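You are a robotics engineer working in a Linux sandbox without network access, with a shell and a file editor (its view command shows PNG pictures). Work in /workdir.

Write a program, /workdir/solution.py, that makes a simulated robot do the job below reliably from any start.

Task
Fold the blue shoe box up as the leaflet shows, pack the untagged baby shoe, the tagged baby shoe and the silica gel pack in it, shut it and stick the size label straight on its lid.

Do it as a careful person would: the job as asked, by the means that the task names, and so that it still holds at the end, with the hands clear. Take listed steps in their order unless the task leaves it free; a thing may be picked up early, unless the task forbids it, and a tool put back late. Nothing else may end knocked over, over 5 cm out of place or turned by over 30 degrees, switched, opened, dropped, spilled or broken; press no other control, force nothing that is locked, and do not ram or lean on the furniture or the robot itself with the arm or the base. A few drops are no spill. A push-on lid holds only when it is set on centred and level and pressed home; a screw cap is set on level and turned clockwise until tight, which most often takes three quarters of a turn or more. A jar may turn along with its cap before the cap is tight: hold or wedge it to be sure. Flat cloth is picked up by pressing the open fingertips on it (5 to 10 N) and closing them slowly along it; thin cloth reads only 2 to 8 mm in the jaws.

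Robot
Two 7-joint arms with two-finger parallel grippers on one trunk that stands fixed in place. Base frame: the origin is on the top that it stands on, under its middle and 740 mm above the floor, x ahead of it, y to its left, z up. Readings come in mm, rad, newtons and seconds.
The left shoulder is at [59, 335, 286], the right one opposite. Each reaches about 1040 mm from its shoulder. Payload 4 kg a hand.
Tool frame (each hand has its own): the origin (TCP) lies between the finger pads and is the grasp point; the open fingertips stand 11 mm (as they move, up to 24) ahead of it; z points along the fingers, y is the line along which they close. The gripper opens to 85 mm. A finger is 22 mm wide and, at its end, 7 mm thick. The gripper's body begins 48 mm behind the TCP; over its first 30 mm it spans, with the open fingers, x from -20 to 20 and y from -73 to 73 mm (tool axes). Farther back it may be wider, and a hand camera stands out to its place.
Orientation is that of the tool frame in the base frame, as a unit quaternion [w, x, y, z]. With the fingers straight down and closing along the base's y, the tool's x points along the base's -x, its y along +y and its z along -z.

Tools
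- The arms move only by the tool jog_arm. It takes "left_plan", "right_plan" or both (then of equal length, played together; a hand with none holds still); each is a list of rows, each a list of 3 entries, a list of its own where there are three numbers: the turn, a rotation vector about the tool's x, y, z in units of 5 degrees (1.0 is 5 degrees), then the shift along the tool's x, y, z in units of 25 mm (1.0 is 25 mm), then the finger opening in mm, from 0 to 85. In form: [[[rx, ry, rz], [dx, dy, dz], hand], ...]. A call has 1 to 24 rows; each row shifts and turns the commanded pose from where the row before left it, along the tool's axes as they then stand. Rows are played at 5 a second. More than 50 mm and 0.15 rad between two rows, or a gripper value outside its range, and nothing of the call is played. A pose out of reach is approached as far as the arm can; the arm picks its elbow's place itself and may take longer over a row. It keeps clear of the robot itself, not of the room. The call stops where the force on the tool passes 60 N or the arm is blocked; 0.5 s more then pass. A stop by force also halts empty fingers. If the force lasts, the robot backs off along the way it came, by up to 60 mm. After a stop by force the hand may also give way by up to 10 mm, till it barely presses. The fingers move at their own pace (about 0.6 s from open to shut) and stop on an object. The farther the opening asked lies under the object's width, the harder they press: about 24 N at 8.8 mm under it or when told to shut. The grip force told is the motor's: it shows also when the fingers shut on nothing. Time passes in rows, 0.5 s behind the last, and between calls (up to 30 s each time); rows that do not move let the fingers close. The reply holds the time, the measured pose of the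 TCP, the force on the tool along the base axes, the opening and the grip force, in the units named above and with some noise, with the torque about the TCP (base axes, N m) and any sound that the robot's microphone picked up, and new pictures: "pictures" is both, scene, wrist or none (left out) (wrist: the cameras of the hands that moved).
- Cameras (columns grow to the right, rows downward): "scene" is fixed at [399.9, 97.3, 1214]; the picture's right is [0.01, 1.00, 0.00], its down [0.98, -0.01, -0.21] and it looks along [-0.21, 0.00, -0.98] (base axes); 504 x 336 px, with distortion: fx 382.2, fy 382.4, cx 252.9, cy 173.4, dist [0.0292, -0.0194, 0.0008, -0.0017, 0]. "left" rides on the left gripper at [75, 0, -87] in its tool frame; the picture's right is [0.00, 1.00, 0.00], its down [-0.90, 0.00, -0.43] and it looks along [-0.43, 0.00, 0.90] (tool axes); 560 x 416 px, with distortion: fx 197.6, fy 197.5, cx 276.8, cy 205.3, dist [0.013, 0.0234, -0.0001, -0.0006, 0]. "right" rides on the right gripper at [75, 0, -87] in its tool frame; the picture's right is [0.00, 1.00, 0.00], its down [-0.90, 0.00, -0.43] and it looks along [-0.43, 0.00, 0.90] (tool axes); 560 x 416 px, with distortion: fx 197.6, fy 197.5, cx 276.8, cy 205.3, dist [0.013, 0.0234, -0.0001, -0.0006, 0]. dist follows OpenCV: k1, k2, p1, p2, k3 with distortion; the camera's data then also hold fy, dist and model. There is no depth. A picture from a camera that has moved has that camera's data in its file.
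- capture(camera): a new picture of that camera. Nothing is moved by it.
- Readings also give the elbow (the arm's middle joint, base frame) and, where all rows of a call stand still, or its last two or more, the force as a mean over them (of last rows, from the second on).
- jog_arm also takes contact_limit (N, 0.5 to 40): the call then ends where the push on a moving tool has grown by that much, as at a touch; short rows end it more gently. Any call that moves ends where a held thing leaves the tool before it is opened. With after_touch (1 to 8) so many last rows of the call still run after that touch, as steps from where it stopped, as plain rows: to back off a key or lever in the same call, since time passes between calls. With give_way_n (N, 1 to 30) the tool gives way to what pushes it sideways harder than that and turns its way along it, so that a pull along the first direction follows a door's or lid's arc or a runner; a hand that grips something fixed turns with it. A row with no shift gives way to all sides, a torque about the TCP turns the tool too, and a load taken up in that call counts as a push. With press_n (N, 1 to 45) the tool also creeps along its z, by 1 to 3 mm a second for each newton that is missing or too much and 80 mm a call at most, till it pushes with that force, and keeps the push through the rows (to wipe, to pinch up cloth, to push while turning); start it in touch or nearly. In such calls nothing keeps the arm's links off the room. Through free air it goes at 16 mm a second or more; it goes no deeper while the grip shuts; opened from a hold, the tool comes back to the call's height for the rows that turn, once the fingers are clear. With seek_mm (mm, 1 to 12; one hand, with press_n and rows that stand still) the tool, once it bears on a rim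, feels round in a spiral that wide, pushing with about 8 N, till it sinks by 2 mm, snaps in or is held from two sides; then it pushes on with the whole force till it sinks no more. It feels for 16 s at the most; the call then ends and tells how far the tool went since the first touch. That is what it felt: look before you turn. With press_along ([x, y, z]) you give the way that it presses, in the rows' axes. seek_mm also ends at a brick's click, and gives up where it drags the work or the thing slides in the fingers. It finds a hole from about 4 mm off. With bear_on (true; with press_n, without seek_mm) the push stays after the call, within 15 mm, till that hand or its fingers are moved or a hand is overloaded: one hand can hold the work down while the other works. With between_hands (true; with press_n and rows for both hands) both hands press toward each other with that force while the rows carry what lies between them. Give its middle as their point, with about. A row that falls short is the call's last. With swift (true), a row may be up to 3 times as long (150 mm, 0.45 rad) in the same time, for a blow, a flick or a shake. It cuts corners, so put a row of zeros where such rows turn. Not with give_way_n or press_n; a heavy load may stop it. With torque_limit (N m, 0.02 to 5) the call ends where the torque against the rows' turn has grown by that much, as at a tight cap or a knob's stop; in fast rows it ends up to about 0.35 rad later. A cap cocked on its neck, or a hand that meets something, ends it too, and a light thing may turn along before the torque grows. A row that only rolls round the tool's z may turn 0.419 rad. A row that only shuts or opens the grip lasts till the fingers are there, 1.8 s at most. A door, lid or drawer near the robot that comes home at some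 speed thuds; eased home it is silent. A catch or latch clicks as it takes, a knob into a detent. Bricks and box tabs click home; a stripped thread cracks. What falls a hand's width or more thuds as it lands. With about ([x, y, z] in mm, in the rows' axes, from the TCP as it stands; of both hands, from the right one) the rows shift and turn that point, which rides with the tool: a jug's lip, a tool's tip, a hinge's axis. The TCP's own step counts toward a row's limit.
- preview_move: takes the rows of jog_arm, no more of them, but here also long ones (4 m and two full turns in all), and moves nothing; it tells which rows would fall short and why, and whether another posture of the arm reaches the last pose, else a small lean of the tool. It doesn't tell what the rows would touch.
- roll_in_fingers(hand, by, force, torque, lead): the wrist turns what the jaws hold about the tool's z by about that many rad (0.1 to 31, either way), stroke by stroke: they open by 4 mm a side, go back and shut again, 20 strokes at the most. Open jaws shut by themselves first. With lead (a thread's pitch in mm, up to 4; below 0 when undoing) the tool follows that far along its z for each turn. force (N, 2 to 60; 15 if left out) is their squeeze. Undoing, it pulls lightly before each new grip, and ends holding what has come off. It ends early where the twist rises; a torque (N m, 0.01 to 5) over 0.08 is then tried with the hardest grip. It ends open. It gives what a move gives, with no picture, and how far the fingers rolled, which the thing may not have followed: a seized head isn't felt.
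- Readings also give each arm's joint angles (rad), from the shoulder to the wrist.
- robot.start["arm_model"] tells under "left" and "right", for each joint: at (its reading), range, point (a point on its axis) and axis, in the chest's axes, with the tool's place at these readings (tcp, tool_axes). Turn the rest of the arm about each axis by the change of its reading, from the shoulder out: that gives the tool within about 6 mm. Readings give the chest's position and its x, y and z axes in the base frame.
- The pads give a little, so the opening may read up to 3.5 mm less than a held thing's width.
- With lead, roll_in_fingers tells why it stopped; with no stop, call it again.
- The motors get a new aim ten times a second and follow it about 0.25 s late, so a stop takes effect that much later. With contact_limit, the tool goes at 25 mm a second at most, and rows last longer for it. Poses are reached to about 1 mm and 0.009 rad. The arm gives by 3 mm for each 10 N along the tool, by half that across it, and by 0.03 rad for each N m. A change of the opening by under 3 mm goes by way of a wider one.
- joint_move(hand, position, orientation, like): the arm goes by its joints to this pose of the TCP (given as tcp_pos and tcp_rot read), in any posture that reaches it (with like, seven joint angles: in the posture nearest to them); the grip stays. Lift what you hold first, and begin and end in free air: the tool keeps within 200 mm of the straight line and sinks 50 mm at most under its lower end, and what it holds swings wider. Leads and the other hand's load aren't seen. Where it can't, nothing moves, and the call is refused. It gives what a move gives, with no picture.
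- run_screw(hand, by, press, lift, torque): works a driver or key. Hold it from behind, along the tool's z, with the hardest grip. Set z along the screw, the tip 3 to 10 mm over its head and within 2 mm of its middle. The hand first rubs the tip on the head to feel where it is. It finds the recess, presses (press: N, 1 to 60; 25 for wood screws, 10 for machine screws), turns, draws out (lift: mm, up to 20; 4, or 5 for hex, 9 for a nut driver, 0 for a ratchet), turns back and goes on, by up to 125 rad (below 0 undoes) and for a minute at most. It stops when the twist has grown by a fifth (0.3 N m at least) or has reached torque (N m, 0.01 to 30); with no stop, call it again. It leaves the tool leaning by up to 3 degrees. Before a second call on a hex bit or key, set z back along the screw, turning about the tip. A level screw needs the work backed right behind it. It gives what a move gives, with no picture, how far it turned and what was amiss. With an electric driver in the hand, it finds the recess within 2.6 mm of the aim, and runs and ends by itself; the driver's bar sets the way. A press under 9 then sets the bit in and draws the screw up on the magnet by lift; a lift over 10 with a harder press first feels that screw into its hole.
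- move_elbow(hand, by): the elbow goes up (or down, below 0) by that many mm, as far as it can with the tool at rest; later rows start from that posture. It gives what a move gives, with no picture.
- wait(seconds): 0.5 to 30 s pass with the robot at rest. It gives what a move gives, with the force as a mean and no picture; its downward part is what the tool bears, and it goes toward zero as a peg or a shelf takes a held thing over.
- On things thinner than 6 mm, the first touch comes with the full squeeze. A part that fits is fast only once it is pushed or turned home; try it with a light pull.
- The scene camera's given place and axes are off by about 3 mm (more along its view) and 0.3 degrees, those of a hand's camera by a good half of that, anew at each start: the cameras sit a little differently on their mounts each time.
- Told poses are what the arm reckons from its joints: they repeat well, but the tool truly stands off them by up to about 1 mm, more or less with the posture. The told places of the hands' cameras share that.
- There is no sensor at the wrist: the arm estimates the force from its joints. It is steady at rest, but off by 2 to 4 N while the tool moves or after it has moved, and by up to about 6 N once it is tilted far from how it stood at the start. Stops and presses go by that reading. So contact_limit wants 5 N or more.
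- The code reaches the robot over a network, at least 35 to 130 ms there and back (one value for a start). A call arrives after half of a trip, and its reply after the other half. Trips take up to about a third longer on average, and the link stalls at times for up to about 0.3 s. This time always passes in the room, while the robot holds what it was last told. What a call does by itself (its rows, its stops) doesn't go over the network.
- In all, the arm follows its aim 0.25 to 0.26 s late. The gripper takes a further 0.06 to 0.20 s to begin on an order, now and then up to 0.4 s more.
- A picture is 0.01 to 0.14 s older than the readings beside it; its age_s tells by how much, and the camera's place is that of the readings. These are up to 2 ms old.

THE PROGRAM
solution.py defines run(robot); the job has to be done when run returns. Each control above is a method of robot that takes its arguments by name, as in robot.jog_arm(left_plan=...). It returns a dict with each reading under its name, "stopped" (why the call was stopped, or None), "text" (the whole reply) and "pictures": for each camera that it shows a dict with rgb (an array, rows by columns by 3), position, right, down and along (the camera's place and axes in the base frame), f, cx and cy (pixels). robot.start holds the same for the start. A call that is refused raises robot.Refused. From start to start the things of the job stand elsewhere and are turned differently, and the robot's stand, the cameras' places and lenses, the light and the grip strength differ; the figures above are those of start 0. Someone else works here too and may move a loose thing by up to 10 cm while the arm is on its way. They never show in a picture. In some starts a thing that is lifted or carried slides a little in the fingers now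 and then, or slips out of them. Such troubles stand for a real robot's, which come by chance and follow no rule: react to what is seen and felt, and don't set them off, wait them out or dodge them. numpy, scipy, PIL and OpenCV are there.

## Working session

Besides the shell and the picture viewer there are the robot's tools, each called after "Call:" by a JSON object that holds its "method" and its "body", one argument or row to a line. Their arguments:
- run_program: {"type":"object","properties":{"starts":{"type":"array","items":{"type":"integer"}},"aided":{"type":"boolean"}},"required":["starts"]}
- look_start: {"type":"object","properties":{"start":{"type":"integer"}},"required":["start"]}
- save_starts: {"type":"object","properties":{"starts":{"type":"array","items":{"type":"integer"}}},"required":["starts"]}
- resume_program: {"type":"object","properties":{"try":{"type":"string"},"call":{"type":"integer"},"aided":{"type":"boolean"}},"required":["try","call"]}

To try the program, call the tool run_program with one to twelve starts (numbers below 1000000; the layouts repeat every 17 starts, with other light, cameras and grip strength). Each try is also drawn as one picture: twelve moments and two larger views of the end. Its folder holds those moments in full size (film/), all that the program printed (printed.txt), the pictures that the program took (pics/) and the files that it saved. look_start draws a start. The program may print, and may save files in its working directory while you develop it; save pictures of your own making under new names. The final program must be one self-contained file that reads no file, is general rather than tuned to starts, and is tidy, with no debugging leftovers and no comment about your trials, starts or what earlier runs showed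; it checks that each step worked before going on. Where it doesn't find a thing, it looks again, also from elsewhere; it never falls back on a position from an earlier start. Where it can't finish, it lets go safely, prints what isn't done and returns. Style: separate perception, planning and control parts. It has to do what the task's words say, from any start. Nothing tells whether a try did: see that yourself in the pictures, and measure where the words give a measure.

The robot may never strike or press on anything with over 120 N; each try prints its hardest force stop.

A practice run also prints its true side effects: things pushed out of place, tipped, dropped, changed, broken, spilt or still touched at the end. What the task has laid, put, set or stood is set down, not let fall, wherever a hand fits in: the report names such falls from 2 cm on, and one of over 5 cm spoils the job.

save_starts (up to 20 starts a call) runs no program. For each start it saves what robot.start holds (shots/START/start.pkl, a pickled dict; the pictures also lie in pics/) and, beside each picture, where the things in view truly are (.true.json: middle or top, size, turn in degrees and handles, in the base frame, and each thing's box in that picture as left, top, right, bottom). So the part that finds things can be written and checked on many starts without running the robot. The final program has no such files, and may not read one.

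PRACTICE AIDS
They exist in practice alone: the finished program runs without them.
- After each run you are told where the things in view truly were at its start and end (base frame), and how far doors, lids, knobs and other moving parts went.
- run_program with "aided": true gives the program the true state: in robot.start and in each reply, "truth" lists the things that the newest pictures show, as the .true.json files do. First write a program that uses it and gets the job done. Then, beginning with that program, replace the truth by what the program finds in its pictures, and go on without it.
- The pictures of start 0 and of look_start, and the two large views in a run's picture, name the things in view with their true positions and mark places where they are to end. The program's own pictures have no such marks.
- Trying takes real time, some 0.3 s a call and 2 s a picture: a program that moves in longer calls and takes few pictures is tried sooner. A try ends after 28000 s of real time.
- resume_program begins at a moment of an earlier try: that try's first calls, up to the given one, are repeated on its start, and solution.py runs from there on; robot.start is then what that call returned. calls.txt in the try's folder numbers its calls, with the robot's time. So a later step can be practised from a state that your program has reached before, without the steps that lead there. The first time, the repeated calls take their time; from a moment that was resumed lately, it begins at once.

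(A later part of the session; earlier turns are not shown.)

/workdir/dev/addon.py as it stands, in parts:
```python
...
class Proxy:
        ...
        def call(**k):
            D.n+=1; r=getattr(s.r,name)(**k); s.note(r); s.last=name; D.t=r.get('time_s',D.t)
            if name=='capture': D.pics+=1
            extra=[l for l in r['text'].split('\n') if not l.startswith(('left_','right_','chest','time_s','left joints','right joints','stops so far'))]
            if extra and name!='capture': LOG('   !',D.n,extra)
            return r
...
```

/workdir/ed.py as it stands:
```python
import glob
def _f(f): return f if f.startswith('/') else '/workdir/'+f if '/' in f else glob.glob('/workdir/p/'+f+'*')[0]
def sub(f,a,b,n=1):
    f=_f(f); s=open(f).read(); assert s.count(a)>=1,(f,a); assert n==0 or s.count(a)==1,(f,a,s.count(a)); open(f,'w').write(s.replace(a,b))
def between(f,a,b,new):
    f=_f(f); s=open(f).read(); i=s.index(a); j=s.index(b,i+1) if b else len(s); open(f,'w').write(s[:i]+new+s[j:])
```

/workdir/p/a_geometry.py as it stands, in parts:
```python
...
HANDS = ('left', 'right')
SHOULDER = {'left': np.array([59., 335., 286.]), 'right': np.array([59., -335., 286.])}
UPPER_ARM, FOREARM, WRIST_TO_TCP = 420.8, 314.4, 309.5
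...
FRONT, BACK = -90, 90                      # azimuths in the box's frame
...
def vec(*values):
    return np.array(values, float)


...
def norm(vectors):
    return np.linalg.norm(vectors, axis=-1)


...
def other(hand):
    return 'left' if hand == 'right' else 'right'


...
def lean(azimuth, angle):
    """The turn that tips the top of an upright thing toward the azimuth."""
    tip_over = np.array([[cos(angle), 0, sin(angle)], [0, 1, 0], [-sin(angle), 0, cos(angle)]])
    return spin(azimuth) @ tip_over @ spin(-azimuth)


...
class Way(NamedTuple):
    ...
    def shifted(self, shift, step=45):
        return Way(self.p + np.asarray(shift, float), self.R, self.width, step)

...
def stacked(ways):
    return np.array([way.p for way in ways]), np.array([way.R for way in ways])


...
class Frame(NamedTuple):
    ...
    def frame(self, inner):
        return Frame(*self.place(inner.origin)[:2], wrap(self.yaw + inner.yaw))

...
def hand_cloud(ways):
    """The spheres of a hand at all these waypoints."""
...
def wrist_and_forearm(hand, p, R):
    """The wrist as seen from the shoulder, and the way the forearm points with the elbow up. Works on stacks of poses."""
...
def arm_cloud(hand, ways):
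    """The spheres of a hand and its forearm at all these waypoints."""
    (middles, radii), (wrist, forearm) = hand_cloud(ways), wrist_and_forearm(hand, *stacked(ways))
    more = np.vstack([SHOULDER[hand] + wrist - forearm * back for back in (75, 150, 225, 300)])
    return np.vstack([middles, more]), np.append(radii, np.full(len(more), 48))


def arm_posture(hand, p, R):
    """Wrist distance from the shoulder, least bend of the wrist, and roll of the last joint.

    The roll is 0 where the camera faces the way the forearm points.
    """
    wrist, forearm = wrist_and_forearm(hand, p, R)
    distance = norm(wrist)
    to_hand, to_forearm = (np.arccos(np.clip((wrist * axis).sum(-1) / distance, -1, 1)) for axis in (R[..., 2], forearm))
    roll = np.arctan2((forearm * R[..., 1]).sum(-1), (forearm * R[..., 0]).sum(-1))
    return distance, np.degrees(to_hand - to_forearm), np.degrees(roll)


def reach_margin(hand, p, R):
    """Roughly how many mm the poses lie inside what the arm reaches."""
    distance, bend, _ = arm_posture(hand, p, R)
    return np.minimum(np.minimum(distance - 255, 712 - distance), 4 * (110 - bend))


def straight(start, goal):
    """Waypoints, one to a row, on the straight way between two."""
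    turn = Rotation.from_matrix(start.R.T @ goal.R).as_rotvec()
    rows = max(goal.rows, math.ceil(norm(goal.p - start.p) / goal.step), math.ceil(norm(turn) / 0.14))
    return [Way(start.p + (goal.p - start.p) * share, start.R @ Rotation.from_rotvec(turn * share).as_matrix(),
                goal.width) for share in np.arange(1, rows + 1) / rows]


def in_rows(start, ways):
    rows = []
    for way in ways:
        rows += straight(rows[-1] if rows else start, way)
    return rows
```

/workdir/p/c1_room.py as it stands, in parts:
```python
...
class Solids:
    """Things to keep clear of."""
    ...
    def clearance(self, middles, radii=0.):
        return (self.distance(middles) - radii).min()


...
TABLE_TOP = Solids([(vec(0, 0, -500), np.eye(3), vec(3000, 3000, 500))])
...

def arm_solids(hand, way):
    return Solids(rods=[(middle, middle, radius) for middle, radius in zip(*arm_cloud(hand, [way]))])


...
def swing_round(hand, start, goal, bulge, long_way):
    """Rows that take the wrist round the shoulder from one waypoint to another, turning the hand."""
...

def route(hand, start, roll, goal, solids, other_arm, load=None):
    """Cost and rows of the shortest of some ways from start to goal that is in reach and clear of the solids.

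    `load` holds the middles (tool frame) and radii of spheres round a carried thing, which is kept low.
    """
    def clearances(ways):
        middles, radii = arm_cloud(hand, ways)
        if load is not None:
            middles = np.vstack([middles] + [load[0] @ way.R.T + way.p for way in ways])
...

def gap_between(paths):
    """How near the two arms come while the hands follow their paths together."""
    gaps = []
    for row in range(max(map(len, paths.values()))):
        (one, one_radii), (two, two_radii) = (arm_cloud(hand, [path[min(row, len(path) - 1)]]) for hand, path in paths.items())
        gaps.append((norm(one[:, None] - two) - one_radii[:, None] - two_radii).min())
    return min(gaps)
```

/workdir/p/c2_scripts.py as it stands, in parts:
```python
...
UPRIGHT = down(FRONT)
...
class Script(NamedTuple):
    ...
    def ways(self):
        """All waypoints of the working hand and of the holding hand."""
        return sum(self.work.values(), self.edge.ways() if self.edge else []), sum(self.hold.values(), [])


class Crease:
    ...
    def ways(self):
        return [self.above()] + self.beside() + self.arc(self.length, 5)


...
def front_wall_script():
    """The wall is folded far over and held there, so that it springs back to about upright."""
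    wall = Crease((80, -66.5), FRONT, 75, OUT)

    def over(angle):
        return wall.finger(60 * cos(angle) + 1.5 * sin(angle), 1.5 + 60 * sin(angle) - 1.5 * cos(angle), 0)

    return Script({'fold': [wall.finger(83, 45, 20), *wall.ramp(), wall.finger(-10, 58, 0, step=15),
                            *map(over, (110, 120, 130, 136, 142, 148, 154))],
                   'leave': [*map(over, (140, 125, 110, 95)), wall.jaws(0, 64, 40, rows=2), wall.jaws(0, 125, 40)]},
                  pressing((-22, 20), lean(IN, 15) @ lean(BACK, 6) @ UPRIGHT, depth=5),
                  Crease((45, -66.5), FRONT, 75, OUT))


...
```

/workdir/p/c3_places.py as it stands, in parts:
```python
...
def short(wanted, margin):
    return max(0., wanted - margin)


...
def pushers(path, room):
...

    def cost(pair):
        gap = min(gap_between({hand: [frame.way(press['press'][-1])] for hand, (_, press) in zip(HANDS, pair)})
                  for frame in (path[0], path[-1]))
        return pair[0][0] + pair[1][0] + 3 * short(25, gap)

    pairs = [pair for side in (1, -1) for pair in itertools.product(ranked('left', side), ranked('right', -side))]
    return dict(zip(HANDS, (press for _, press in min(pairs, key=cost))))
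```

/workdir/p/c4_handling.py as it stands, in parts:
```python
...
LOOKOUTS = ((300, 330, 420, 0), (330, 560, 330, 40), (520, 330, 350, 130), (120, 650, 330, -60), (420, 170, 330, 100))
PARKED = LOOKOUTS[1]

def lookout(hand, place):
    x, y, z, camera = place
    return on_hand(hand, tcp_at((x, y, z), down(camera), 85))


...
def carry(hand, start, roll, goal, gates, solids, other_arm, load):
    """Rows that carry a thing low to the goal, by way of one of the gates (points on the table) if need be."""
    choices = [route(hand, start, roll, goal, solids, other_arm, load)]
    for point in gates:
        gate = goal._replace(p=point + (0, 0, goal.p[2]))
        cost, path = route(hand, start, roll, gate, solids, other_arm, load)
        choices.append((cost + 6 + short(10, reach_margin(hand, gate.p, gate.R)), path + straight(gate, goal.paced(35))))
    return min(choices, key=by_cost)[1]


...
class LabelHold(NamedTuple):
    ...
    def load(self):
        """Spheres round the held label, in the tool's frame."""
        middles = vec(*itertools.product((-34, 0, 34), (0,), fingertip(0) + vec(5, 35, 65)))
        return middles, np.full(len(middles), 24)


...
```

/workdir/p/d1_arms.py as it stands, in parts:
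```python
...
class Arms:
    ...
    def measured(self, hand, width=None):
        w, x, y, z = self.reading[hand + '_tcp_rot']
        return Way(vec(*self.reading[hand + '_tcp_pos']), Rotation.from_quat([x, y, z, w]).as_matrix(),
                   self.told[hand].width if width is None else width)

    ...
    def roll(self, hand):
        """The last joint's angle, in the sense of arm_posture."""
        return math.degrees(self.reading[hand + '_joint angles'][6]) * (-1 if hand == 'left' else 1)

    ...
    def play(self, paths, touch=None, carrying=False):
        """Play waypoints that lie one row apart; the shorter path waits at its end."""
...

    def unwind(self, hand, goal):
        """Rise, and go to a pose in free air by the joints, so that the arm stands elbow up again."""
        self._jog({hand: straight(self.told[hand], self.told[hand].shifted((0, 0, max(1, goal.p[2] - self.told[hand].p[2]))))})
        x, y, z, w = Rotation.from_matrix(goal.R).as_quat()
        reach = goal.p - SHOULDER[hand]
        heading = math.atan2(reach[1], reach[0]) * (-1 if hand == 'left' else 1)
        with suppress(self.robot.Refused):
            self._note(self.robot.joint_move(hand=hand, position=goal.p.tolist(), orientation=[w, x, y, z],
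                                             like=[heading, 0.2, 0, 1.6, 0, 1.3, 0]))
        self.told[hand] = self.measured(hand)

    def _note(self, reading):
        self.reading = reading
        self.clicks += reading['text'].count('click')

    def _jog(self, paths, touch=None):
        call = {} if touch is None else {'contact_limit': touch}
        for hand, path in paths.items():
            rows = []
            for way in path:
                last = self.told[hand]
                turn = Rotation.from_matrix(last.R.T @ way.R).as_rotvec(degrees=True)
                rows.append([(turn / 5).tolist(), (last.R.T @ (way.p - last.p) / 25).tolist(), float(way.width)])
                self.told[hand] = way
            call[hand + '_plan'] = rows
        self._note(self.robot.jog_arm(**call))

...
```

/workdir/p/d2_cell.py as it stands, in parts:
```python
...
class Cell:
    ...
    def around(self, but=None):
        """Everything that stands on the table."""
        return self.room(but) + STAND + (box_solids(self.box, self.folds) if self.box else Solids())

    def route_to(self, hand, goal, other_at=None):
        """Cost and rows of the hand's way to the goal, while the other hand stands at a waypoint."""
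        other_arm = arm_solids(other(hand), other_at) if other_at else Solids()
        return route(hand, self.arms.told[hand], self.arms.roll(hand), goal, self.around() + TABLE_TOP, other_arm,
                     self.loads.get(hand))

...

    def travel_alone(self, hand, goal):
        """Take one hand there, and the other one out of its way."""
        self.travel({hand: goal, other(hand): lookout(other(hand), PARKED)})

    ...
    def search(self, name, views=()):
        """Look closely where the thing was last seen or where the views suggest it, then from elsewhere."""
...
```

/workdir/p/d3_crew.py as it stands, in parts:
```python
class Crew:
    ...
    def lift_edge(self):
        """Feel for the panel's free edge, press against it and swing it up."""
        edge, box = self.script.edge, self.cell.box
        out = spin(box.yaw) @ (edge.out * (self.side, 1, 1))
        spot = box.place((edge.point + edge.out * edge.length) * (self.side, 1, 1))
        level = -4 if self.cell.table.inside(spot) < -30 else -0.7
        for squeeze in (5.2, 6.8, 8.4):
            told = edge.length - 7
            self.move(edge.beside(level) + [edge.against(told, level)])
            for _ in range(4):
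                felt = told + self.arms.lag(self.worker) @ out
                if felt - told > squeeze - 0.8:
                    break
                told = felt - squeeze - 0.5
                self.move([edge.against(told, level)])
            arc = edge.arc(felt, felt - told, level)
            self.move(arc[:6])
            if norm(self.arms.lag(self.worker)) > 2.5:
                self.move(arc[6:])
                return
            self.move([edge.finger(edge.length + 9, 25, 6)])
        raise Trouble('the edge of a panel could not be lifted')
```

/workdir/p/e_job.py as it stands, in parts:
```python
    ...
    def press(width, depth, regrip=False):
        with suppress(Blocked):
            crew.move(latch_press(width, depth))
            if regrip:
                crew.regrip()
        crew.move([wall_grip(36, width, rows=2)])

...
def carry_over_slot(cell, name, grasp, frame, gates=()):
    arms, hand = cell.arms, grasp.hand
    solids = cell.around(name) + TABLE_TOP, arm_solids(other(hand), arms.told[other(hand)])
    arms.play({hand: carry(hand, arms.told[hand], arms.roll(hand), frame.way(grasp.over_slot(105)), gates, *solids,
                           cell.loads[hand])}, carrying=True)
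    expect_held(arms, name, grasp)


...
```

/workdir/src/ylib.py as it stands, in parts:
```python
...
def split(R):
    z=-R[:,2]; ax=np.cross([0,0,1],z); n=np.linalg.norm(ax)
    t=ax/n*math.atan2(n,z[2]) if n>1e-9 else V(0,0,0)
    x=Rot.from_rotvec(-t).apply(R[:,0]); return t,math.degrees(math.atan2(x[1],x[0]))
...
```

```bash
cd /workdir/runs; for f in 060_start25 062_start31 059_start8; do echo "-- $f"; grep -B2 -A1 "at its end" $f/log.txt | sed 's/np.float64//g;s/array//g;s/hand out of reach, approached as far as the arm can//' | cut -c1-190 | head -8; done; sed -n '/== 6 /,/== 7/p' 062_start27/log.txt | grep -v "SEE\|NEAR\|LOOK\|state" | cut -c1-130; sed -n '/== 2 /,$p' 062_start18/log.txt | grep "LOOK\|state" | cut -c1-150
```

```text
-- 060_start25
== 10 stick the label on call 196 t445
  PLAN choose_label_hold (LabelHold(hand='left', camera=0, tilt=35), LabelHold(hand='left', camera=0, tilt=45), Frame(x=(19.99999999999997), y=(0.0), yaw=(0.0))) 0s
   ! 197 ['left : row 14 (row 14: joint 1, 6 at its end (1 is at the shoulder); short by 17.0 mm and 0.07 rad)']
 197 t450 come_to> 17 l [432. 501. 180.] r21 r [ 354. -532.  320.] r-19
   ! 198 ['left : row 2 (row 2: joint 1, 6 at its end (1 is at the shoulder); short by 38.0 mm and 0.0 rad)']
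 202 t465 come_to> 13 l [410. 609. 163.] r81 r [ 330. -560.  330.] r1
-- 062_start31
 62 t146 set_down 8 l e[0.3 0.8 1.1] F[ 1.  0. -0.] w6.7 r97
 63 t149 set_down 9 l e[ 0.4 -0.2  0.3] F[1. 0. 1.] w18.1 r97
   ! 65 ['left : row 1 (row 1: joint 1 at its end (1 is at the shoulder); short by 22.0 mm and 0.035 rad)']
 65 t156 come_to> 31 l [330.   3. 360.] r138 r [ 331. -560.  330.] r10
 66 t157 come_to> 1 r [ 330. -560.  330.] r9
   ! 67 ['left : row 1 (row 1: joint 1 at its end (1 is at the shoulder); short by 27.0 mm and 0.017 rad)']
 67 t158 come_to> 5 l [328.   0. 350.] r141
-- 059_start8
 29 t71 view_from> 29 l [550. 300. 350.] r-139 r [ 550. -300.  350.] r150
  TIGHT close_view travel left reach 92 at 0/20 [547. 261. 341.] [ 614.   87. -174.] roll 174 at 0
   ! 33 ['left : row 7 (row 7: joint 1 at its end (1 is at the shoulder); short by 4.0 mm and 0.0 rad)']
 33 t76 close_view> 29 l [470.  43. 285.] r-122 r [ 516. -386.  346.] r112
== 6 pack the untagged shoe call 168 t363
 169 t369 come_to> 13 r [  26. -531.  166.] r95 l [330. 560. 330.] r-8
 171 t370 come_to> 1 r [  24. -532.  166.] r94 l [330. 560. 330.] r-8
 172 t371 pick_up 2 r e[0.4 0.3 2.3] F[-0.  1.  1.] w21.6 r87
  TIGHT pick_up  right reach -7 at 4/5 [  48. -517.   59.] [248.  22. 164.] roll 164 at 4
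 174 t374 pick_up 5 r e[-0.6  0.1  2. ] F[ 0. -0. -0.] w21.6 r77
  TIGHT pick_up  right reach -7 at 0/6 [  48. -517.   59.] [248.  22. 164.] roll 164 at 0
 175 t376 pick_up 6 r e[-0.4  0.2  1.9] F[ 1.  0. -3.] w7.2 r83
 176 t380 carry_over_slot 16 r e[0.7 0.4 1.1] F[-1. -1. -1.] w7.2 r32
 179 t382 set_down 2 r e[-0.1  0.7  0.4] F[ 2. -1.  1.] w7.2 r30
 180 t386 set_down 7 r e[-0.7  0.4  1.1] F[0. 0. 1.] w7.2 r5
 181 t388 set_down 9 r e[0.3 0.2 0.5] F[ 0. -0. -1.] w18.0 r22
  INBOX untag [22.6 30.5 89. ] z[3.0, 65.0] tilt0
== 7 pack the tagged shoe call 181 t388
  LOOK#23 fold_front_wall moved[0.3 0.3 0. ] err[-0.3  0.7  0.3] q0.96 n502 0.3s front?=-1/0 
  state#25 {}
  LOOK#28 fold_front_wall moved[ 6.6 26.4 -3.2] err[0.1 0.4 0. ] q0.97 n665 1.4s front?=-0/0 
  state#31 {}
  LOOK#34 fold_front_wall moved[ 4.4 25.6 -3.5] err[-0.7  0.2 -0.4] q0.96 n620 1.5s front?=-1/0 
  state#37 {}
```

```bash
cd /workdir/runs; for f in 058_* 059_* 060_* 061_* 062_*; do python3 - $f <<'E'
import sys,re
t=open(sys.argv[1]+'/log.txt').read()
m=re.search(r'== 2 .*?\n(.*?)(fold_back_wall|\Z)',t,re.S)
if m:
    L=[l for l in m.group(1).split('\n') if 'lift_edge ' in l and not 'TROUBLE' in l]; p=re.search(r'choose_place \((-?1), (.*?)\)',t)
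    h=[l for l in m.group(1).split('\n') if re.search(r'fold_front_wall \d',l)]
    if len(L)!=3 and len(L)!=4 or 'start1/' in sys.argv[1]+'/' or 0: print(sys.argv[1],p and p.group(2)[6:],len(L),[re.search(r'F\[.*?\]',l).group(0) for l in h[:1]+L[:5]])
E
done 2>&1 | head -20; grep -A5 "fold_front_wall 7" 062_start22/log.txt | cut -c1-100 | head -7; grep -A5 "raise_side_wall>" 062_start22/log.txt | cut -c1-100 | head -7; ls -d 05[0-8]*start1 05[0-8]*start14 04*start14 2>/dev/null | tr '\n' ' '
```

```text
059_start16 [415.,  25.,  90.] 0 []
059_start9 [ 400., -150.,   90.] 0 []
060_start32 [ 415., -150.,   90.] 5 ['F[ 5.  1. 16.]', 'F[-0. -7.  2.]', 'F[-2. -8.  1.]', 'F[-3. -9.  1.]', 'F[ -3. -10.  -2.]', 'F[2. 0. 2.]']
061_start23 [430., 175.,  90.] 5 ['F[-6.  3. 19.]', 'F[ 0. -8. -2.]', 'F[  0. -10.  -3.]', 'F[  1. -11.  -2.]', 'F[  2. -10.  -2.]', 'F[ 0. -0. -2.]']
061_start34 [400., 200., 100.] 5 ['F[-3.  4. 14.]', 'F[ 2. -8.  0.]', 'F[ 2. -8.  0.]', 'F[ 3. -9. -0.]', 'F[ 5. -8. -1.]', 'F[0. 1. 0.]']
062_start18 [ 475., -175.,  120.] 56 ['F[ 4.  1. 13.]', 'F[-3. -7.  0.]', 'F[-3. -8.  1.]', 'F[ 1. -3. -1.]', 'F[ 1. -2.  1.]', 'F[-1. -5.  4.]']
062_start23 [415., 175.,  90.] 5 ['F[-8.  4. 17.]', 'F[ 1. -8. -1.]', 'F[-1. -9. -1.]', 'F[  1. -10.  -1.]', 'F[ 3. -9. -5.]', 'F[-1. -1. -2.]']
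 51 t111 fold_front_wall 7 r e[1.1 0.5 9.2] F[-5.  3. 16.] w0.0 r-14
 52 t114 lift_edge 11 l e[ 0.4 -3.8 -2.2] F[ 1. -8. -1.] w56.4 r100
 53 t115 lift_edge 1 l e[ 1.  -4.8 -1.2] F[ 2. -8. -2.] w56.4 r100
 54 t116 lift_edge 6 l e[ 2.3 -5.2 -1.9] F[ 3. -8. -3.] w56.4 r101
 55 t118 lift_edge 7 l e[ 0.1 -0.  -2.8] F[-1. -2. -1.] w55.5 r100
  LOOK#25 fold_front_wall moved[1.  1.1 0.9] err[-0.5 -0.9 -0. ] q0.94 n267 0.3s front?=19/18 
 96 t213 raise_side_wall> 1 l [386. 403. 143.] r-18
 97 t215 lift_edge 10 l e[ 6.1 -0.8  0.1] F[12. -0.  5.] w56.0 r-18
 98 t217 lift_edge 6 l e[ 7.  -1.2 -1.3] F[12. -2.  1.] w56.4 r-17
 99 t219 lift_edge 8 l e[-0.4  0.2 -2.3] F[-2. -3.  0.] w54.5 r-39
 100 t224 raise_side_wall 17 l e[ 0.9  0.5 -2.8] F[4. 0. 0.] w3.2 r-1
 101 t230 raise_side_wall 21 l e[-0.7  0.9 -2.9] F[-1. -0. -0.] w0.0 r-31
--
054_start1 054_start14 055_start1 055_start14 
```

```bash
cd /workdir; cp -r p p_062; cat > /tmp/e.py <<'E'
import sys; sys.path.insert(0,'/workdir')
from ed import *
sub('a','''def arm_posture(''','''def whole_arm(hand, way, elbow=None):
    """Spheres round a whole arm. Where the elbow's place is only reckoned, they are larger toward it."""
    (middles, radii), (wrist, forearm) = hand_cloud([way]), wrist_and_forearm(hand, way.p, way.R)
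    doubt, elbow = (30, wrist - forearm * FOREARM) if elbow is None else (5, elbow - SHOULDER[hand])
    shares = vec(0.25, 0.5, 0.75, 1)[:, None]
    more = SHOULDER[hand] + np.vstack([wrist + (elbow - wrist) * shares, elbow * shares])
    return np.vstack([middles, more]), np.concatenate([radii, *[48 + doubt * shares[:, 0]] * 2])


def elbow_lean(hand, p, R):
    """How far the elbow stands out from over the shoulder toward the wrist. Near zero, the first joints may wind up."""
    wrist, forearm = wrist_and_forearm(hand, p, R)
    return ((wrist - forearm * FOREARM)[..., :2] * wrist[..., :2]).sum(-1) / norm(wrist[..., :2])


def arm_posture(''')
sub('c1','''def arm_solids(hand, way):
    return Solids(rods=[(middle, middle, radius) for middle, radius in zip(*arm_cloud(hand, [way]))])''',
'''def arm_solids(hand, way, elbow=None):
    return Solids(rods=[(middle, middle, radius) for middle, radius in zip(*whole_arm(hand, way, elbow))])''')
between('c1','def route(','def gap_between','''def routes(hand, start, roll, goal, solids, other_arm, load=None):
    """Cost and rows of some ways from start to goal, the shortest that is in reach and clear of the solids first.

    `load` holds the middles (tool frame) and radii of spheres round a carried thing, which is kept low.
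    """
    def clearances(ways):
        middles, radii = arm_cloud(hand, ways)
        if load is not None:
            middles = np.vstack([middles] + [load[0] @ way.R.T + way.p for way in ways])
            radii = np.concatenate([radii] + [load[1]] * len(ways))
        return vec(solids.clearance(middles, radii), other_arm.clearance(middles, radii))

    def reach(ways):
        p, R = stacked(ways)
        rolls = np.unwrap(np.append(roll, arm_posture(hand, p, R)[2]), period=360)
        return vec(reach_margin(hand, p, R).min(), elbow_lean(hand, p, R).min()), np.abs(rolls[1:]).max()

    room = np.min([(30, 75), clearances([start]) - 3, clearances([goal]) - 3], 0)
    wanted, unchecked, checked = np.minimum((0, 70), reach([start, goal])[0]), [], []
    for height, bulge in itertools.product((0, 160, 230, 300, 360, 440), (0, 110, 220, -90)):
        if 0 < height <= min(start.p[2], goal.p[2]):
            continue
        one, two = (way.shifted((0, 0, max(0, height - way.p[2]))) for way in (start, goal))
        for long_way in (False, True):
            path = in_rows(start, [one] * int(height > start.p[2])) + swing_round(hand, one, two, bulge, long_way)
            path += in_rows(two, [goal] * int(height > goal.p[2]))
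            margins, most_roll = reach(path)
            cost = len(path) + np.maximum(0, wanted - margins) @ (2, 0.1) + 2 * max(0, most_roll - 170)
            unchecked.append((cost + (0 if load is None else max(0, height - 160) / 4), path))
            if most_roll < 170:
                break
    for cost, path in sorted(unchecked, key=by_cost):
        while checked and checked[0][0] <= cost:
            yield checked.pop(0)
        checked = sorted(checked + [(cost + np.maximum(0, room - clearances(path)) @ (3, 1.2), path)], key=by_cost)
    yield from checked


''')
sub('c1','''(arm_cloud(hand, [path[min(row, len(path) - 1)]]) for hand, path in paths.items())''','''(whole_arm(hand, path[min(row, len(path) - 1)]) for hand, path in paths.items())''')
sub('c4','''    choices = [route(hand, start, roll, goal, solids, other_arm, load)]''','''    choices = [next(routes(hand, start, roll, goal, solids, other_arm, load))]''')
sub('c4','''route(hand, start, roll, gate, solids, other_arm, load)''','''next(routes(hand, start, roll, gate, solids, other_arm, load))''')
sub('c4','PARKED = LOOKOUTS[1]','PARKED = (400, 600, 330, 40)')
between('c3','    def cost(pair):','    pairs = ','''    def cost(pair):
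        ends = [[frame.way(press['press'][-1]) for _, press in pair] for frame in (path[0], path[-1])]
        gap = min(gap_between({'left': [left], 'right': [right]}) for left, right in ends)
        crossed = max(right.p[1] - left.p[1] for left, right in ends)
        return (pair[0][0] + pair[1][0] + 1.5 * short(60, gap) + 2 * short(20, gap) + short(crossed, -40) / 3
                + short(260, norm(ends[0][0].p - ends[0][1].p)) / 12)

''')
between('d1','    def unwind(','    def _note','''    def elbow(self, hand):
        return vec(*self.reading[hand + '_elbow'])

    def heading(self, hand, way):
        """The first joint's angle (rad) with which the arm reaches this waypoint elbow up."""
        x, y, _ = way.p - WRIST_TO_TCP * way.R[:, 2] - SHOULDER[hand]
        return math.atan2(y, x) * (-1 if hand == 'left' else 1)

    def wound_up(self, hand):
        return abs(self.reading[hand + '_joint angles'][0] - self.heading(hand, self.told[hand])) > 1.7

    def unwind(self, hand, goal):
        """Rise, and go to a pose in free air by the joints, so that the arm stands elbow up again."""
        self._jog({hand: straight(self.told[hand], self.told[hand].shifted((0, 0, max(1, goal.p[2] - self.told[hand].p[2]))))})
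        x, y, z, w = Rotation.from_matrix(goal.R).as_quat()
        with suppress(self.robot.Refused):
            self._note(self.robot.joint_move(hand=hand, position=goal.p.tolist(), orientation=[w, x, y, z],
                                             like=[self.heading(hand, goal), 0.3, 0, 1.6, 0, 1.3, 0]))
        self.told[hand] = self.measured(hand)

    def can_follow(self, hand, path):
        """Ask the robot whether the hand would get through these waypoints."""
        rows = self._rows(hand, path[::-math.ceil(len(path) / 24)][::-1])
        try:
            text = self.robot.preview_move(**{hand + '_plan': rows})['text']
        except self.robot.Refused:
            return False
        return all(float(miss) < 4 for miss in re.findall(r'short by ([\\d.]+) mm', text)) and 'would meet' not in text

    def _rows(self, hand, path):
        return [[(Rotation.from_matrix(last.R.T @ way.R).as_rotvec(degrees=True) / 5).tolist(),
                 (last.R.T @ (way.p - last.p) / 25).tolist(), float(way.width)] for last, way in zip([self.told[hand], *path], path)]

''')
between('d1','''            rows = []
            for way in path:''','        self._note(self.robot.jog_arm','''            call[hand + '_plan'], self.told[hand] = self._rows(hand, path), path[-1]
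''')
between('d2','    def route_to(','    def travel_alone','''    def arm(self, hand, way=None):
        """The solids of an arm as it stands, or as it will at a waypoint."""
        return arm_solids(hand, way) if way else arm_solids(hand, self.arms.told[hand], self.arms.elbow(hand))

    def routes_to(self, hand, goal, other_arm):
        return routes(hand, self.arms.told[hand], self.arms.roll(hand), goal, self.around() + TABLE_TOP, other_arm,
                      self.loads.get(hand))

    def open_route(self, hand, goal, onward=()):
        """The first of the better routes that the robot can follow, with the waypoints after it, or None."""
        choices = self.routes_to(hand, goal, self.arm(other(hand)))
        least, path = next(choices)
        for cost, path in itertools.chain([(least, path)], itertools.islice(choices, 5)):
            if cost < least + 50 and self.arms.can_follow(hand, path + list(onward)):
                return path
        return None

    def travel(self, goals):
        """Take the hands through free air to these waypoints.

        An arm that is wound up is first set right. If one falls short, the other one goes first; failing that,
        both begin afresh.
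        """
        for hand in goals:
            if self.arms.wound_up(hand) and hand not in self.loads:
                self.begin_afresh(hand)
        try:
            return self._travel(goals)
        except OutOfReach as trouble:
            order = sorted(goals, key=lambda hand: hand == trouble.hand)
        try:
            for hand in order:
                self._travel({hand: goals[hand]})
        except OutOfReach:
            for hand in order[::-1]:
                self.begin_afresh(hand)
            self._travel(goals)

    def begin_afresh(self, hand):
        parked = lookout(hand, PARKED)._replace(width=self.arms.told[hand].width)
        with suppress(OutOfReach):
            self._travel({hand: parked})
        self.arms.unwind(hand, parked)

    def _travel(self, goals):
        """The hands go together where they cannot meet, else in the better order."""
        def cost(order):
            one, two = order
            return (next(self.routes_to(one, goals[one], self.arm(two)))[0]
                    + 2 * short(75, gap_between({one: [goals[one]], two: [self.arms.told[two]]}))
                    + next(self.routes_to(two, goals[two], self.arm(one, goals[one])))[0])

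        order = list(goals)
        if len(goals) == 2:
            paths = {hand: next(self.routes_to(hand, goal, Solids()))[1] for hand, goal in goals.items()}
            ends = [gap_between({hand: [ways[hand]] for hand in HANDS}) - 2 for ways in (self.arms.told, goals)]
            if gap_between(paths) > min(60, *ends):
                self.arms.play(paths, carrying=bool(self.loads))
                return
            order = min(itertools.permutations(goals), key=cost)
        for hand in order:
            path = next(self.routes_to(hand, goals[hand], self.arm(other(hand))))[1]
            if not self.arms.can_follow(hand, path):
                path = self.open_route(hand, goals[hand]) or path
            self.arms.play({hand: path}, carrying=hand in self.loads)

''')
sub('e',"arm_solids(other(hand), arms.told[other(hand)])","cell.arm(other(hand))")
sub('c2',"lean(BACK, 6) @ UPRIGHT, depth=5)","lean(BACK, 6) @ UPRIGHT, depth=12)")
sub('d3',"(5.2, 6.8, 8.4):","(5.2, 6.8, 8.4, 10.5):")
E
python3 /tmp/e.py; grep -n "preview\|def joint_move\|elbow" mock.py | head; sed -n '/^@wrapm(Arms,.play.)/,/^@wrapm(Eyes/p' dev/addon.py | tail -3 | cut -c200-500; grep -n "class Rec\|class R\|__getattr__" -A12 dev/addon.py | head -40 | cut -c1-220; grep -h -B1 -A1 "PV" runs/009_start7/printed.txt | head -8 | cut -c1-250
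```

```text
],s.lag(h)@B,(s.force(h)@B).round(),s.width(h),s.roll(h)) for h in paths])

28:    def __getattr__(s,name):
29-        def call(**k):
30-            D.n+=1; r=getattr(s.r,name)(**k); s.note(r); s.last=name; D.t=r.get('time_s',D.t)
31-            if name=='capture': D.pics+=1
32-            extra=[l for l in r['text'].split('\n') if not l.startswith(('left_','right_','chest','time_s','left joints','right joints','stops so far'))]
33-            if extra and name!='capture': LOG('   !',D.n,extra)
34-            return r
35-        return call
36-def wrapm(cls,name):
37-    def deco(f):
38-        old=getattr(cls,name); setattr(cls,name,lambda self,*a,**k:f(old,self,*a,**k))
39-    return deco
40-@wrapm(Arms,'play')
```

```bash
cd /workdir; ls; wc -l p/*; cat mock.py; cat dev/addon.py
```

```text
build.py
dev
e1.py
e2.py
ed.py
geo.py
lay.py
mk.py
mock.py
mounts.pkl
mtest.py
p
p_061
p_062
p_062pre
pics
ptest.py
rp.py
runs
shots
show.sh
solution.py
src
start0
t1.py
t2.py
t3.py
t4.py
t5.py
tables.pkl
tools.py
top.py
v
   339 p/a_geometry.py
   296 p/b1_views.py
   162 p/b2_things.py
   140 p/c1_room.py
   259 p/c2_scripts.py
   196 p/c3_places.py
   316 p/c4_handling.py
   133 p/d1_arms.py
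   241 p/d2_cell.py
    54 p/d3_crew.py
   446 p/e_job.py
  2582 total
import pickle,json,numpy as np,copy
from scipy.spatial.transform import Rotation as Rot
def things(s):
    T={}
    for c in ['scene','left','right']:
        for t in json.load(open(f'/workdir/shots/{s}/pics/000_{c}.true.json'))['things']: T[t['name']]=t
    return T
class Mock:
    class Refused(Exception): pass
    def __init__(s,n):
        s.start=pickle.load(open(f'/workdir/shots/{n}/start.pkl','rb')); s.start['truth']=list(things(n).values())
        s.r={k:copy.deepcopy(v) for k,v in s.start.items() if k!='pictures'}; s.r['stopped']=None; s.r['text']=''; s.trace={'left':[],'right':[]}; s.calls=0
    def pose(s,h):
        w,x,y,z=s.r[h+'_tcp_rot']; return np.array(s.r[h+'_tcp_pos'],float),Rot.from_quat([x,y,z,w]).as_matrix()
    def jog_arm(s,left_plan=None,right_plan=None,**kw):
        from solution import arm_posture
        s.calls+=1
        if left_plan and right_plan: assert len(left_plan)==len(right_plan)
        for h,pl in (('left',left_plan),('right',right_plan)):
            if not pl: continue
            assert 1<=len(pl)<=24; json.dumps(pl)
            p,R=s.pose(h)
            for t,d,w in pl:
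                assert np.linalg.norm(d)*25<=50 and np.radians(np.linalg.norm(t)*5)<=0.15 and 0<=w<=85,(t,d,w)
                p=p+R@np.array(d)*25; R=R@Rot.from_rotvec(np.array(t)*5,degrees=True).as_matrix(); s.trace[h].append((p,R,w))
            x,y,z,q=Rot.from_matrix(R).as_quat(); s.r[h+'_tcp_pos']=p.tolist(); s.r[h+'_tcp_rot']=[q,x,y,z]; s.r[h+'_width']=w
            s.r[h+'_joint angles']=[0]*6+[np.radians(arm_posture(h,p,R)[2])*(-1 if h=='left' else 1)]
        s.r['time_s']+=0.5+0.2*len(left_plan or right_plan)
        return copy.deepcopy(s.r)
    def wait(s,seconds): s.r['time_s']+=seconds; return copy.deepcopy(s.r)
    def capture(s,camera): return {'pictures':{camera:s.start['pictures'][camera]},'truth':s.start['truth']}

# ---------------- development only ----------------
import pickle, time, traceback, base64, zlib
np.set_printoptions(precision=1, suppress=True, linewidth=220)
class D:
    log=None; T={}; seen=[]; n=0; pics=0; looks=[]; cell=None; t=0
def LOG(*a): print(*a, file=D.log, flush=True)
TN={UNTAGGED:'untagged baby shoe',TAGGED:'tagged baby shoe',GEL:'silica gel pack',LABEL:'size label'}
TF=lambda t:Frame(t['centre'][0],t['centre'][1],t['yaw'])
def ERR(F,T,per=360): return vec(*T.local(F.origin)[:2],(F.yaw-T.yaw+per/2)%per-per/2)
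def AB(k): return k if isinstance(k,str) else ('r' if k[1]>0 else 'l')+''.join(w[0] for w in k[0].split())
def true_angles():
    a={}
    for k in D.seen:
        t=D.T[k]
        if 'now' in t and k.startswith('blue shoe box '):
            w=k[14:].split(); s={'left':-1,'right':1}.get(w[0]); r=' '.join(w[1:] if s else w)
            name={'outer wall':'outer','inner wall':'inner','wall top':'top','front wall':'front','back wall':'back'}.get(r,r)
            name='wing' if 'wing' in name or 'dust' in name or (s and 'flap' in name) else 'flap' if 'flap' in name else name
            a[(name,s) if s else name]=t['now']
    return a
class Proxy:
    def __init__(s,r): s.r=r; s.start=r.start; s.Refused=r.Refused; s.note(r.start)
    def note(s,r):
        if r.get('truth'):
            D.seen=list({*(D.seen if s.__dict__.get('last')=='capture' else []),*(t['name'] for t in r['truth'])})
            for t in r['truth']: D.T[t['name']]=t
    def __getattr__(s,name):
        def call(**k):
            D.n+=1; r=getattr(s.r,name)(**k); s.note(r); s.last=name; D.t=r.get('time_s',D.t)
            if name=='capture': D.pics+=1
            extra=[l for l in r['text'].split('\n') if not l.startswith(('left_','right_','chest','time_s','left joints','right joints','stops so far'))]
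            if extra and name!='capture': LOG('   !',D.n,extra)
            return r
        return call
def wrapm(cls,name):
    def deco(f):
        old=getattr(cls,name); setattr(cls,name,lambda self,*a,**k:f(old,self,*a,**k))
    return deco
@wrapm(Arms,'play')
def _(old,s,paths,*a,**k):
    who=[f for f in traceback.extract_stack() if f.name not in ('_','<lambda>','play','move','work','hold','_move','_travel','travel','approach','travel_alone','both')][-1]
    trav=any(f.name=='travel' for f in traceback.extract_stack())
    for h,path in paths.items():
        m=reach_margin(h,*stacked(path)); r=np.abs(arm_posture(h,*stacked(path))[2])
        if m.min()<-3 or r.max()>172: LOG('  TIGHT',who.name,'travel'*trav,h,'reach %.0f at %d/%d'%(m.min(),m.argmin(),len(m)),path[m.argmin()].p.round(),vec(*arm_posture(h,path[m.argmin()].p,path[m.argmin()].R)).round(),'roll %.0f at %d'%(r.max(),r.argmax()))
    try: return old(s,paths,*a,**k)
    finally:
        B=spin(D.cell.box.yaw if D.cell.box else 0)
        LOG(' %d t%.0f %s%s %d'%(D.n,D.t,who.name,'>' if trav else '',max(map(len,paths.values()))),*['%s %s'%(h[0],s.told[h].p.round()) +' r%.0f'%s.roll(h) if trav else '%s e%s F%s w%.1f r%.0f'%(h[0],s.lag(h)@B,(s.force(h)@B).round(),s.width(h),s.roll(h)) for h in paths])
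@wrapm(Eyes,'view')
def _(old,s,camera,picture=None):
    v=old(s,camera,picture); c=D.cell
    D.looks.append(dict(camera=camera,index=D.pics if picture is None else 0,call=D.n,cover=[np.float32(p) for p in robot_shape(s.arms,camera)],cast=s.casts.get(camera,0),mounts=dict(s.mounts),
        box=c.box and tuple(c.box),folds=dict(c.folds),things={k:tuple(f) for k,f in c.things.items()},packed={k:tuple(f) for k,f in c.packed.items()},truth=copy.deepcopy(D.T),angles=true_angles(),way=tuple(s.arms.measured(camera,s.arms.width(camera))) if camera in HANDS else None))
    return v
_fit=fit
def fit(*a,**k):
    D.fit=_fit(*a,**k); return D.fit
@wrapm(Cell,'look_at_box')
def _(old,s,doubts={},cameras=HANDS,**kw):
    doubts=doubts or {}; before=s.box; t=time.process_time(); first=len(D.looks); prior=dict(s.folds)
    try: d=old(s,doubts,cameras,**kw)
    except Trouble:
        if not ASSIST: raise
        d={**{k:0 for k in CREASE_PLAY},**s.folds}; LOG('  LOST')
    D.looks[first].update(doubts=doubts,count=len(D.looks)-first,prior=prior)
    T=D.T.get('blue shoe box'); A=true_angles(); e=ERR(s.box,TF(T)) if T else vec(0,0,0)
    LOG('  LOOK#%d %s moved%s err%s%s q%.2f n%d %.1fs'%(first,who(),ERR(s.box,before),e,'' if 'blue shoe box' in D.seen else '(old)',D.fit.quality,D.fit.support,time.process_time()-t),
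        *['%s%s=%.0f/%s'%(AB(k),'?'*(k in doubts),v,'%.0f'%A[k] if k in A else '-') for k,v in d.items() if k in doubts or abs(v)>8 or abs(A.get(k,0))>8], 'tilt%s'%T['tilt'] if T and T['tilt'] else '')
    if ASSIST and T:
        if 'blue shoe box' in D.seen and (norm(e[:2])>3 or abs(e[2])>2): s.box=TF(T); LOG('  ASSIST frame')
        for k in doubts:
            if k in A and abs(A[k]-d[k])>12: d[k]=s.folds[k]=A[k]; LOG('  ASSIST',AB(k))
    return d
def who(): return [f for f in traceback.extract_stack() if f.name not in ('_','<lambda>','who')][-1].name
@wrapm(Cell,'recognise')
def _(old,s,name,views,near):
    ok=old(s,name,views,near); T=D.T.get(TN[name])
    LOG('  SEE#%d'%(len(D.looks)-1),name,ok,ok and (vec(*s.things[name]),T and ERR(s.things[name],TF(T),180 if name==GEL else 360)),T and (T['centre'],T['yaw'],T['tilt']))
    return ok
@wrapm(Cell,'look_at_front_ear')
def _(old,s,hand,side,doubts={}):
    a=old(s,hand,side,doubts); LOG('  EAR',a,true_angles().get(('front ear',side))); return a
@wrapm(Cell,'expect_unmoved')
def _(old,s,name,hand):
    T=D.T.get(TN[name])
    try: old(s,name,hand)
    except Trouble:
        T=D.T.get(TN[name])
        if not (T and norm(ERR(s.things[name],TF(T))[:2])<6): raise
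        LOG('  FALSE ALARM')
    finally: T=D.T.get(TN[name]); LOG('  NEAR#%d'%(len(D.looks)-1),name,'q%.2f n%d'%(D.fit.quality,D.fit.support),ERR(D.fit.frame,s.things[name]),T and ERR(TF(T),s.things[name],180 if name==GEL else 360))
@wrapm(Cell,'look_at_label')
def _(old,s,hand,frame,hold):
    try: r=old(s,hand,frame,hold)
    except Slipped: LOG('  HELD LABEL lost'); raise
    T=D.T.get('size label'); LOG('  HELD#%d'%(len(D.looks)-2),vec(*r),'q%.2f n%d'%(D.fit.quality,D.fit.support),D.fit.details['slope'],T and (ERR(TF(T),frame),T['centre'],T['tilt'])); return r
@wrapm(Cell,'let_go')
def _(old,s,*a):
    import sys; LOG('  TROUBLE',repr(sys.exc_info()[1]),[f.name for f in traceback.extract_tb(sys.exc_info()[2])][1:])
    s.eyes.views((*HANDS,'scene')); LOG('  state#%d'%(len(D.looks)-3),{AB(k):round(v) for k,v in true_angles().items() if abs(v)>4})
    if not RETRY: raise KeyboardInterrupt
    return old(s,*a)
def logged(name):
    old=globals()[name]
    def f(*a,**k):
        t=time.process_time(); r=old(*a,**k); LOG('  PLAN',name,FMT[name](r),'%.0fs'%(time.process_time()-t)); return r
    globals()[name]=f
FMT={'choose_place':lambda r:(r[0].side,r[1] and vec(*r[1][-1])),'choose_packing':str,'choose_clearing':lambda r:(r[0],{k:o for k,o in r[1].items() if o.action or not o.frame}),'choose_spot':lambda g:(g.cost,g.hand,g.slot),'choose_label_hold':str,'pushers':lambda r:[(h,p['press'][-1].p) for h,p in r.items()]}
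for _n in FMT: logged(_n)
def state(job):
    c=job.cell
    return dict(n=D.n,told={h:tuple(w) for h,w in c.arms.told.items()},casts=c.eyes.casts,mounts=c.eyes.mounts,box=c.box and tuple(c.box),folds=c.folds,things={k:tuple(f) for k,f in c.things.items()},packed={k:tuple(f) for k,f in c.packed.items()},
        table=c.table and (c.table.edges,[np.uint8(np.minimum(g,250)) for g in c.table.gaps]),job={k:v for k,v in job.__dict__.items() if k not in('robot','cell')},T=D.T)
def restore(job,d):
    c=job.cell; D.n=d['n']; D.T=d['T']; c.arms.told={h:Way(*w) for h,w in d['told'].items()}; c.eyes.casts.update(d['casts']); c.eyes.mounts.update(d['mounts'])
    c.box=d['box'] and Frame(*d['box']); c.folds=d['folds']; c.things={k:Frame(*f) for k,f in d['things'].items()}; job.__dict__.update(d['job']); c.packed={k:Frame(*f) for k,f in d['packed'].items()}
    if d['table']: c.table=TableMap.__new__(TableMap); c.table.edges=d['table'][0]; c.table.gaps=[g*1. for g in d['table'][1]]
def run(robot):
    D.log=open('log.txt','w'); robot=Proxy(robot); job=Job(robot); D.cell=job.cell; steps=job.steps()
    if STATE: restore(job,pickle.loads(zlib.decompress(base64.b64decode(STATE))))
    try:
        for i,(name,step) in list(enumerate(steps))[FIRST:LAST+1]:
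            open('state%d.z'%i,'wb').write(zlib.compress(pickle.dumps(state(job)))); LOG('== %d %s call %d t%.0f'%(i,name,D.n,D.t))
            try: step()
            except (Trouble,robot.Refused) as e:
                print('stopped in',i,name,repr(e)); job.cell.let_go(); return
            T=D.T.get('blue shoe box')
            if T and i==0: LOG('  blank',ERR(job.cell.box,TF(T)),vec(*job.cell.eyes.casts.values())*100)
            if T and i>5: LOG('  INBOX',*['%s %s z%s tilt%s'%(n[:5],ERR(TF(D.T[t]),TF(T)),D.T[t]['foot_top_z'],D.T[t]['tilt']) for n,t in TN.items() if t in D.T and norm(ERR(TF(D.T[t]),TF(T))[:2])<150])
        open('state%d.z'%(LAST+1),'wb').write(zlib.compress(pickle.dumps(state(job)))); LOG('== END call %d t%.0f'%(D.n,D.t)); print('end')
    except KeyboardInterrupt: print('stopped',i,name)
    except Exception: LOG(traceback.format_exc()); print('crash',i,traceback.format_exc()[-300:])
    finally: open('looks.z','wb').write(zlib.compress(pickle.dumps(D.looks)))
```

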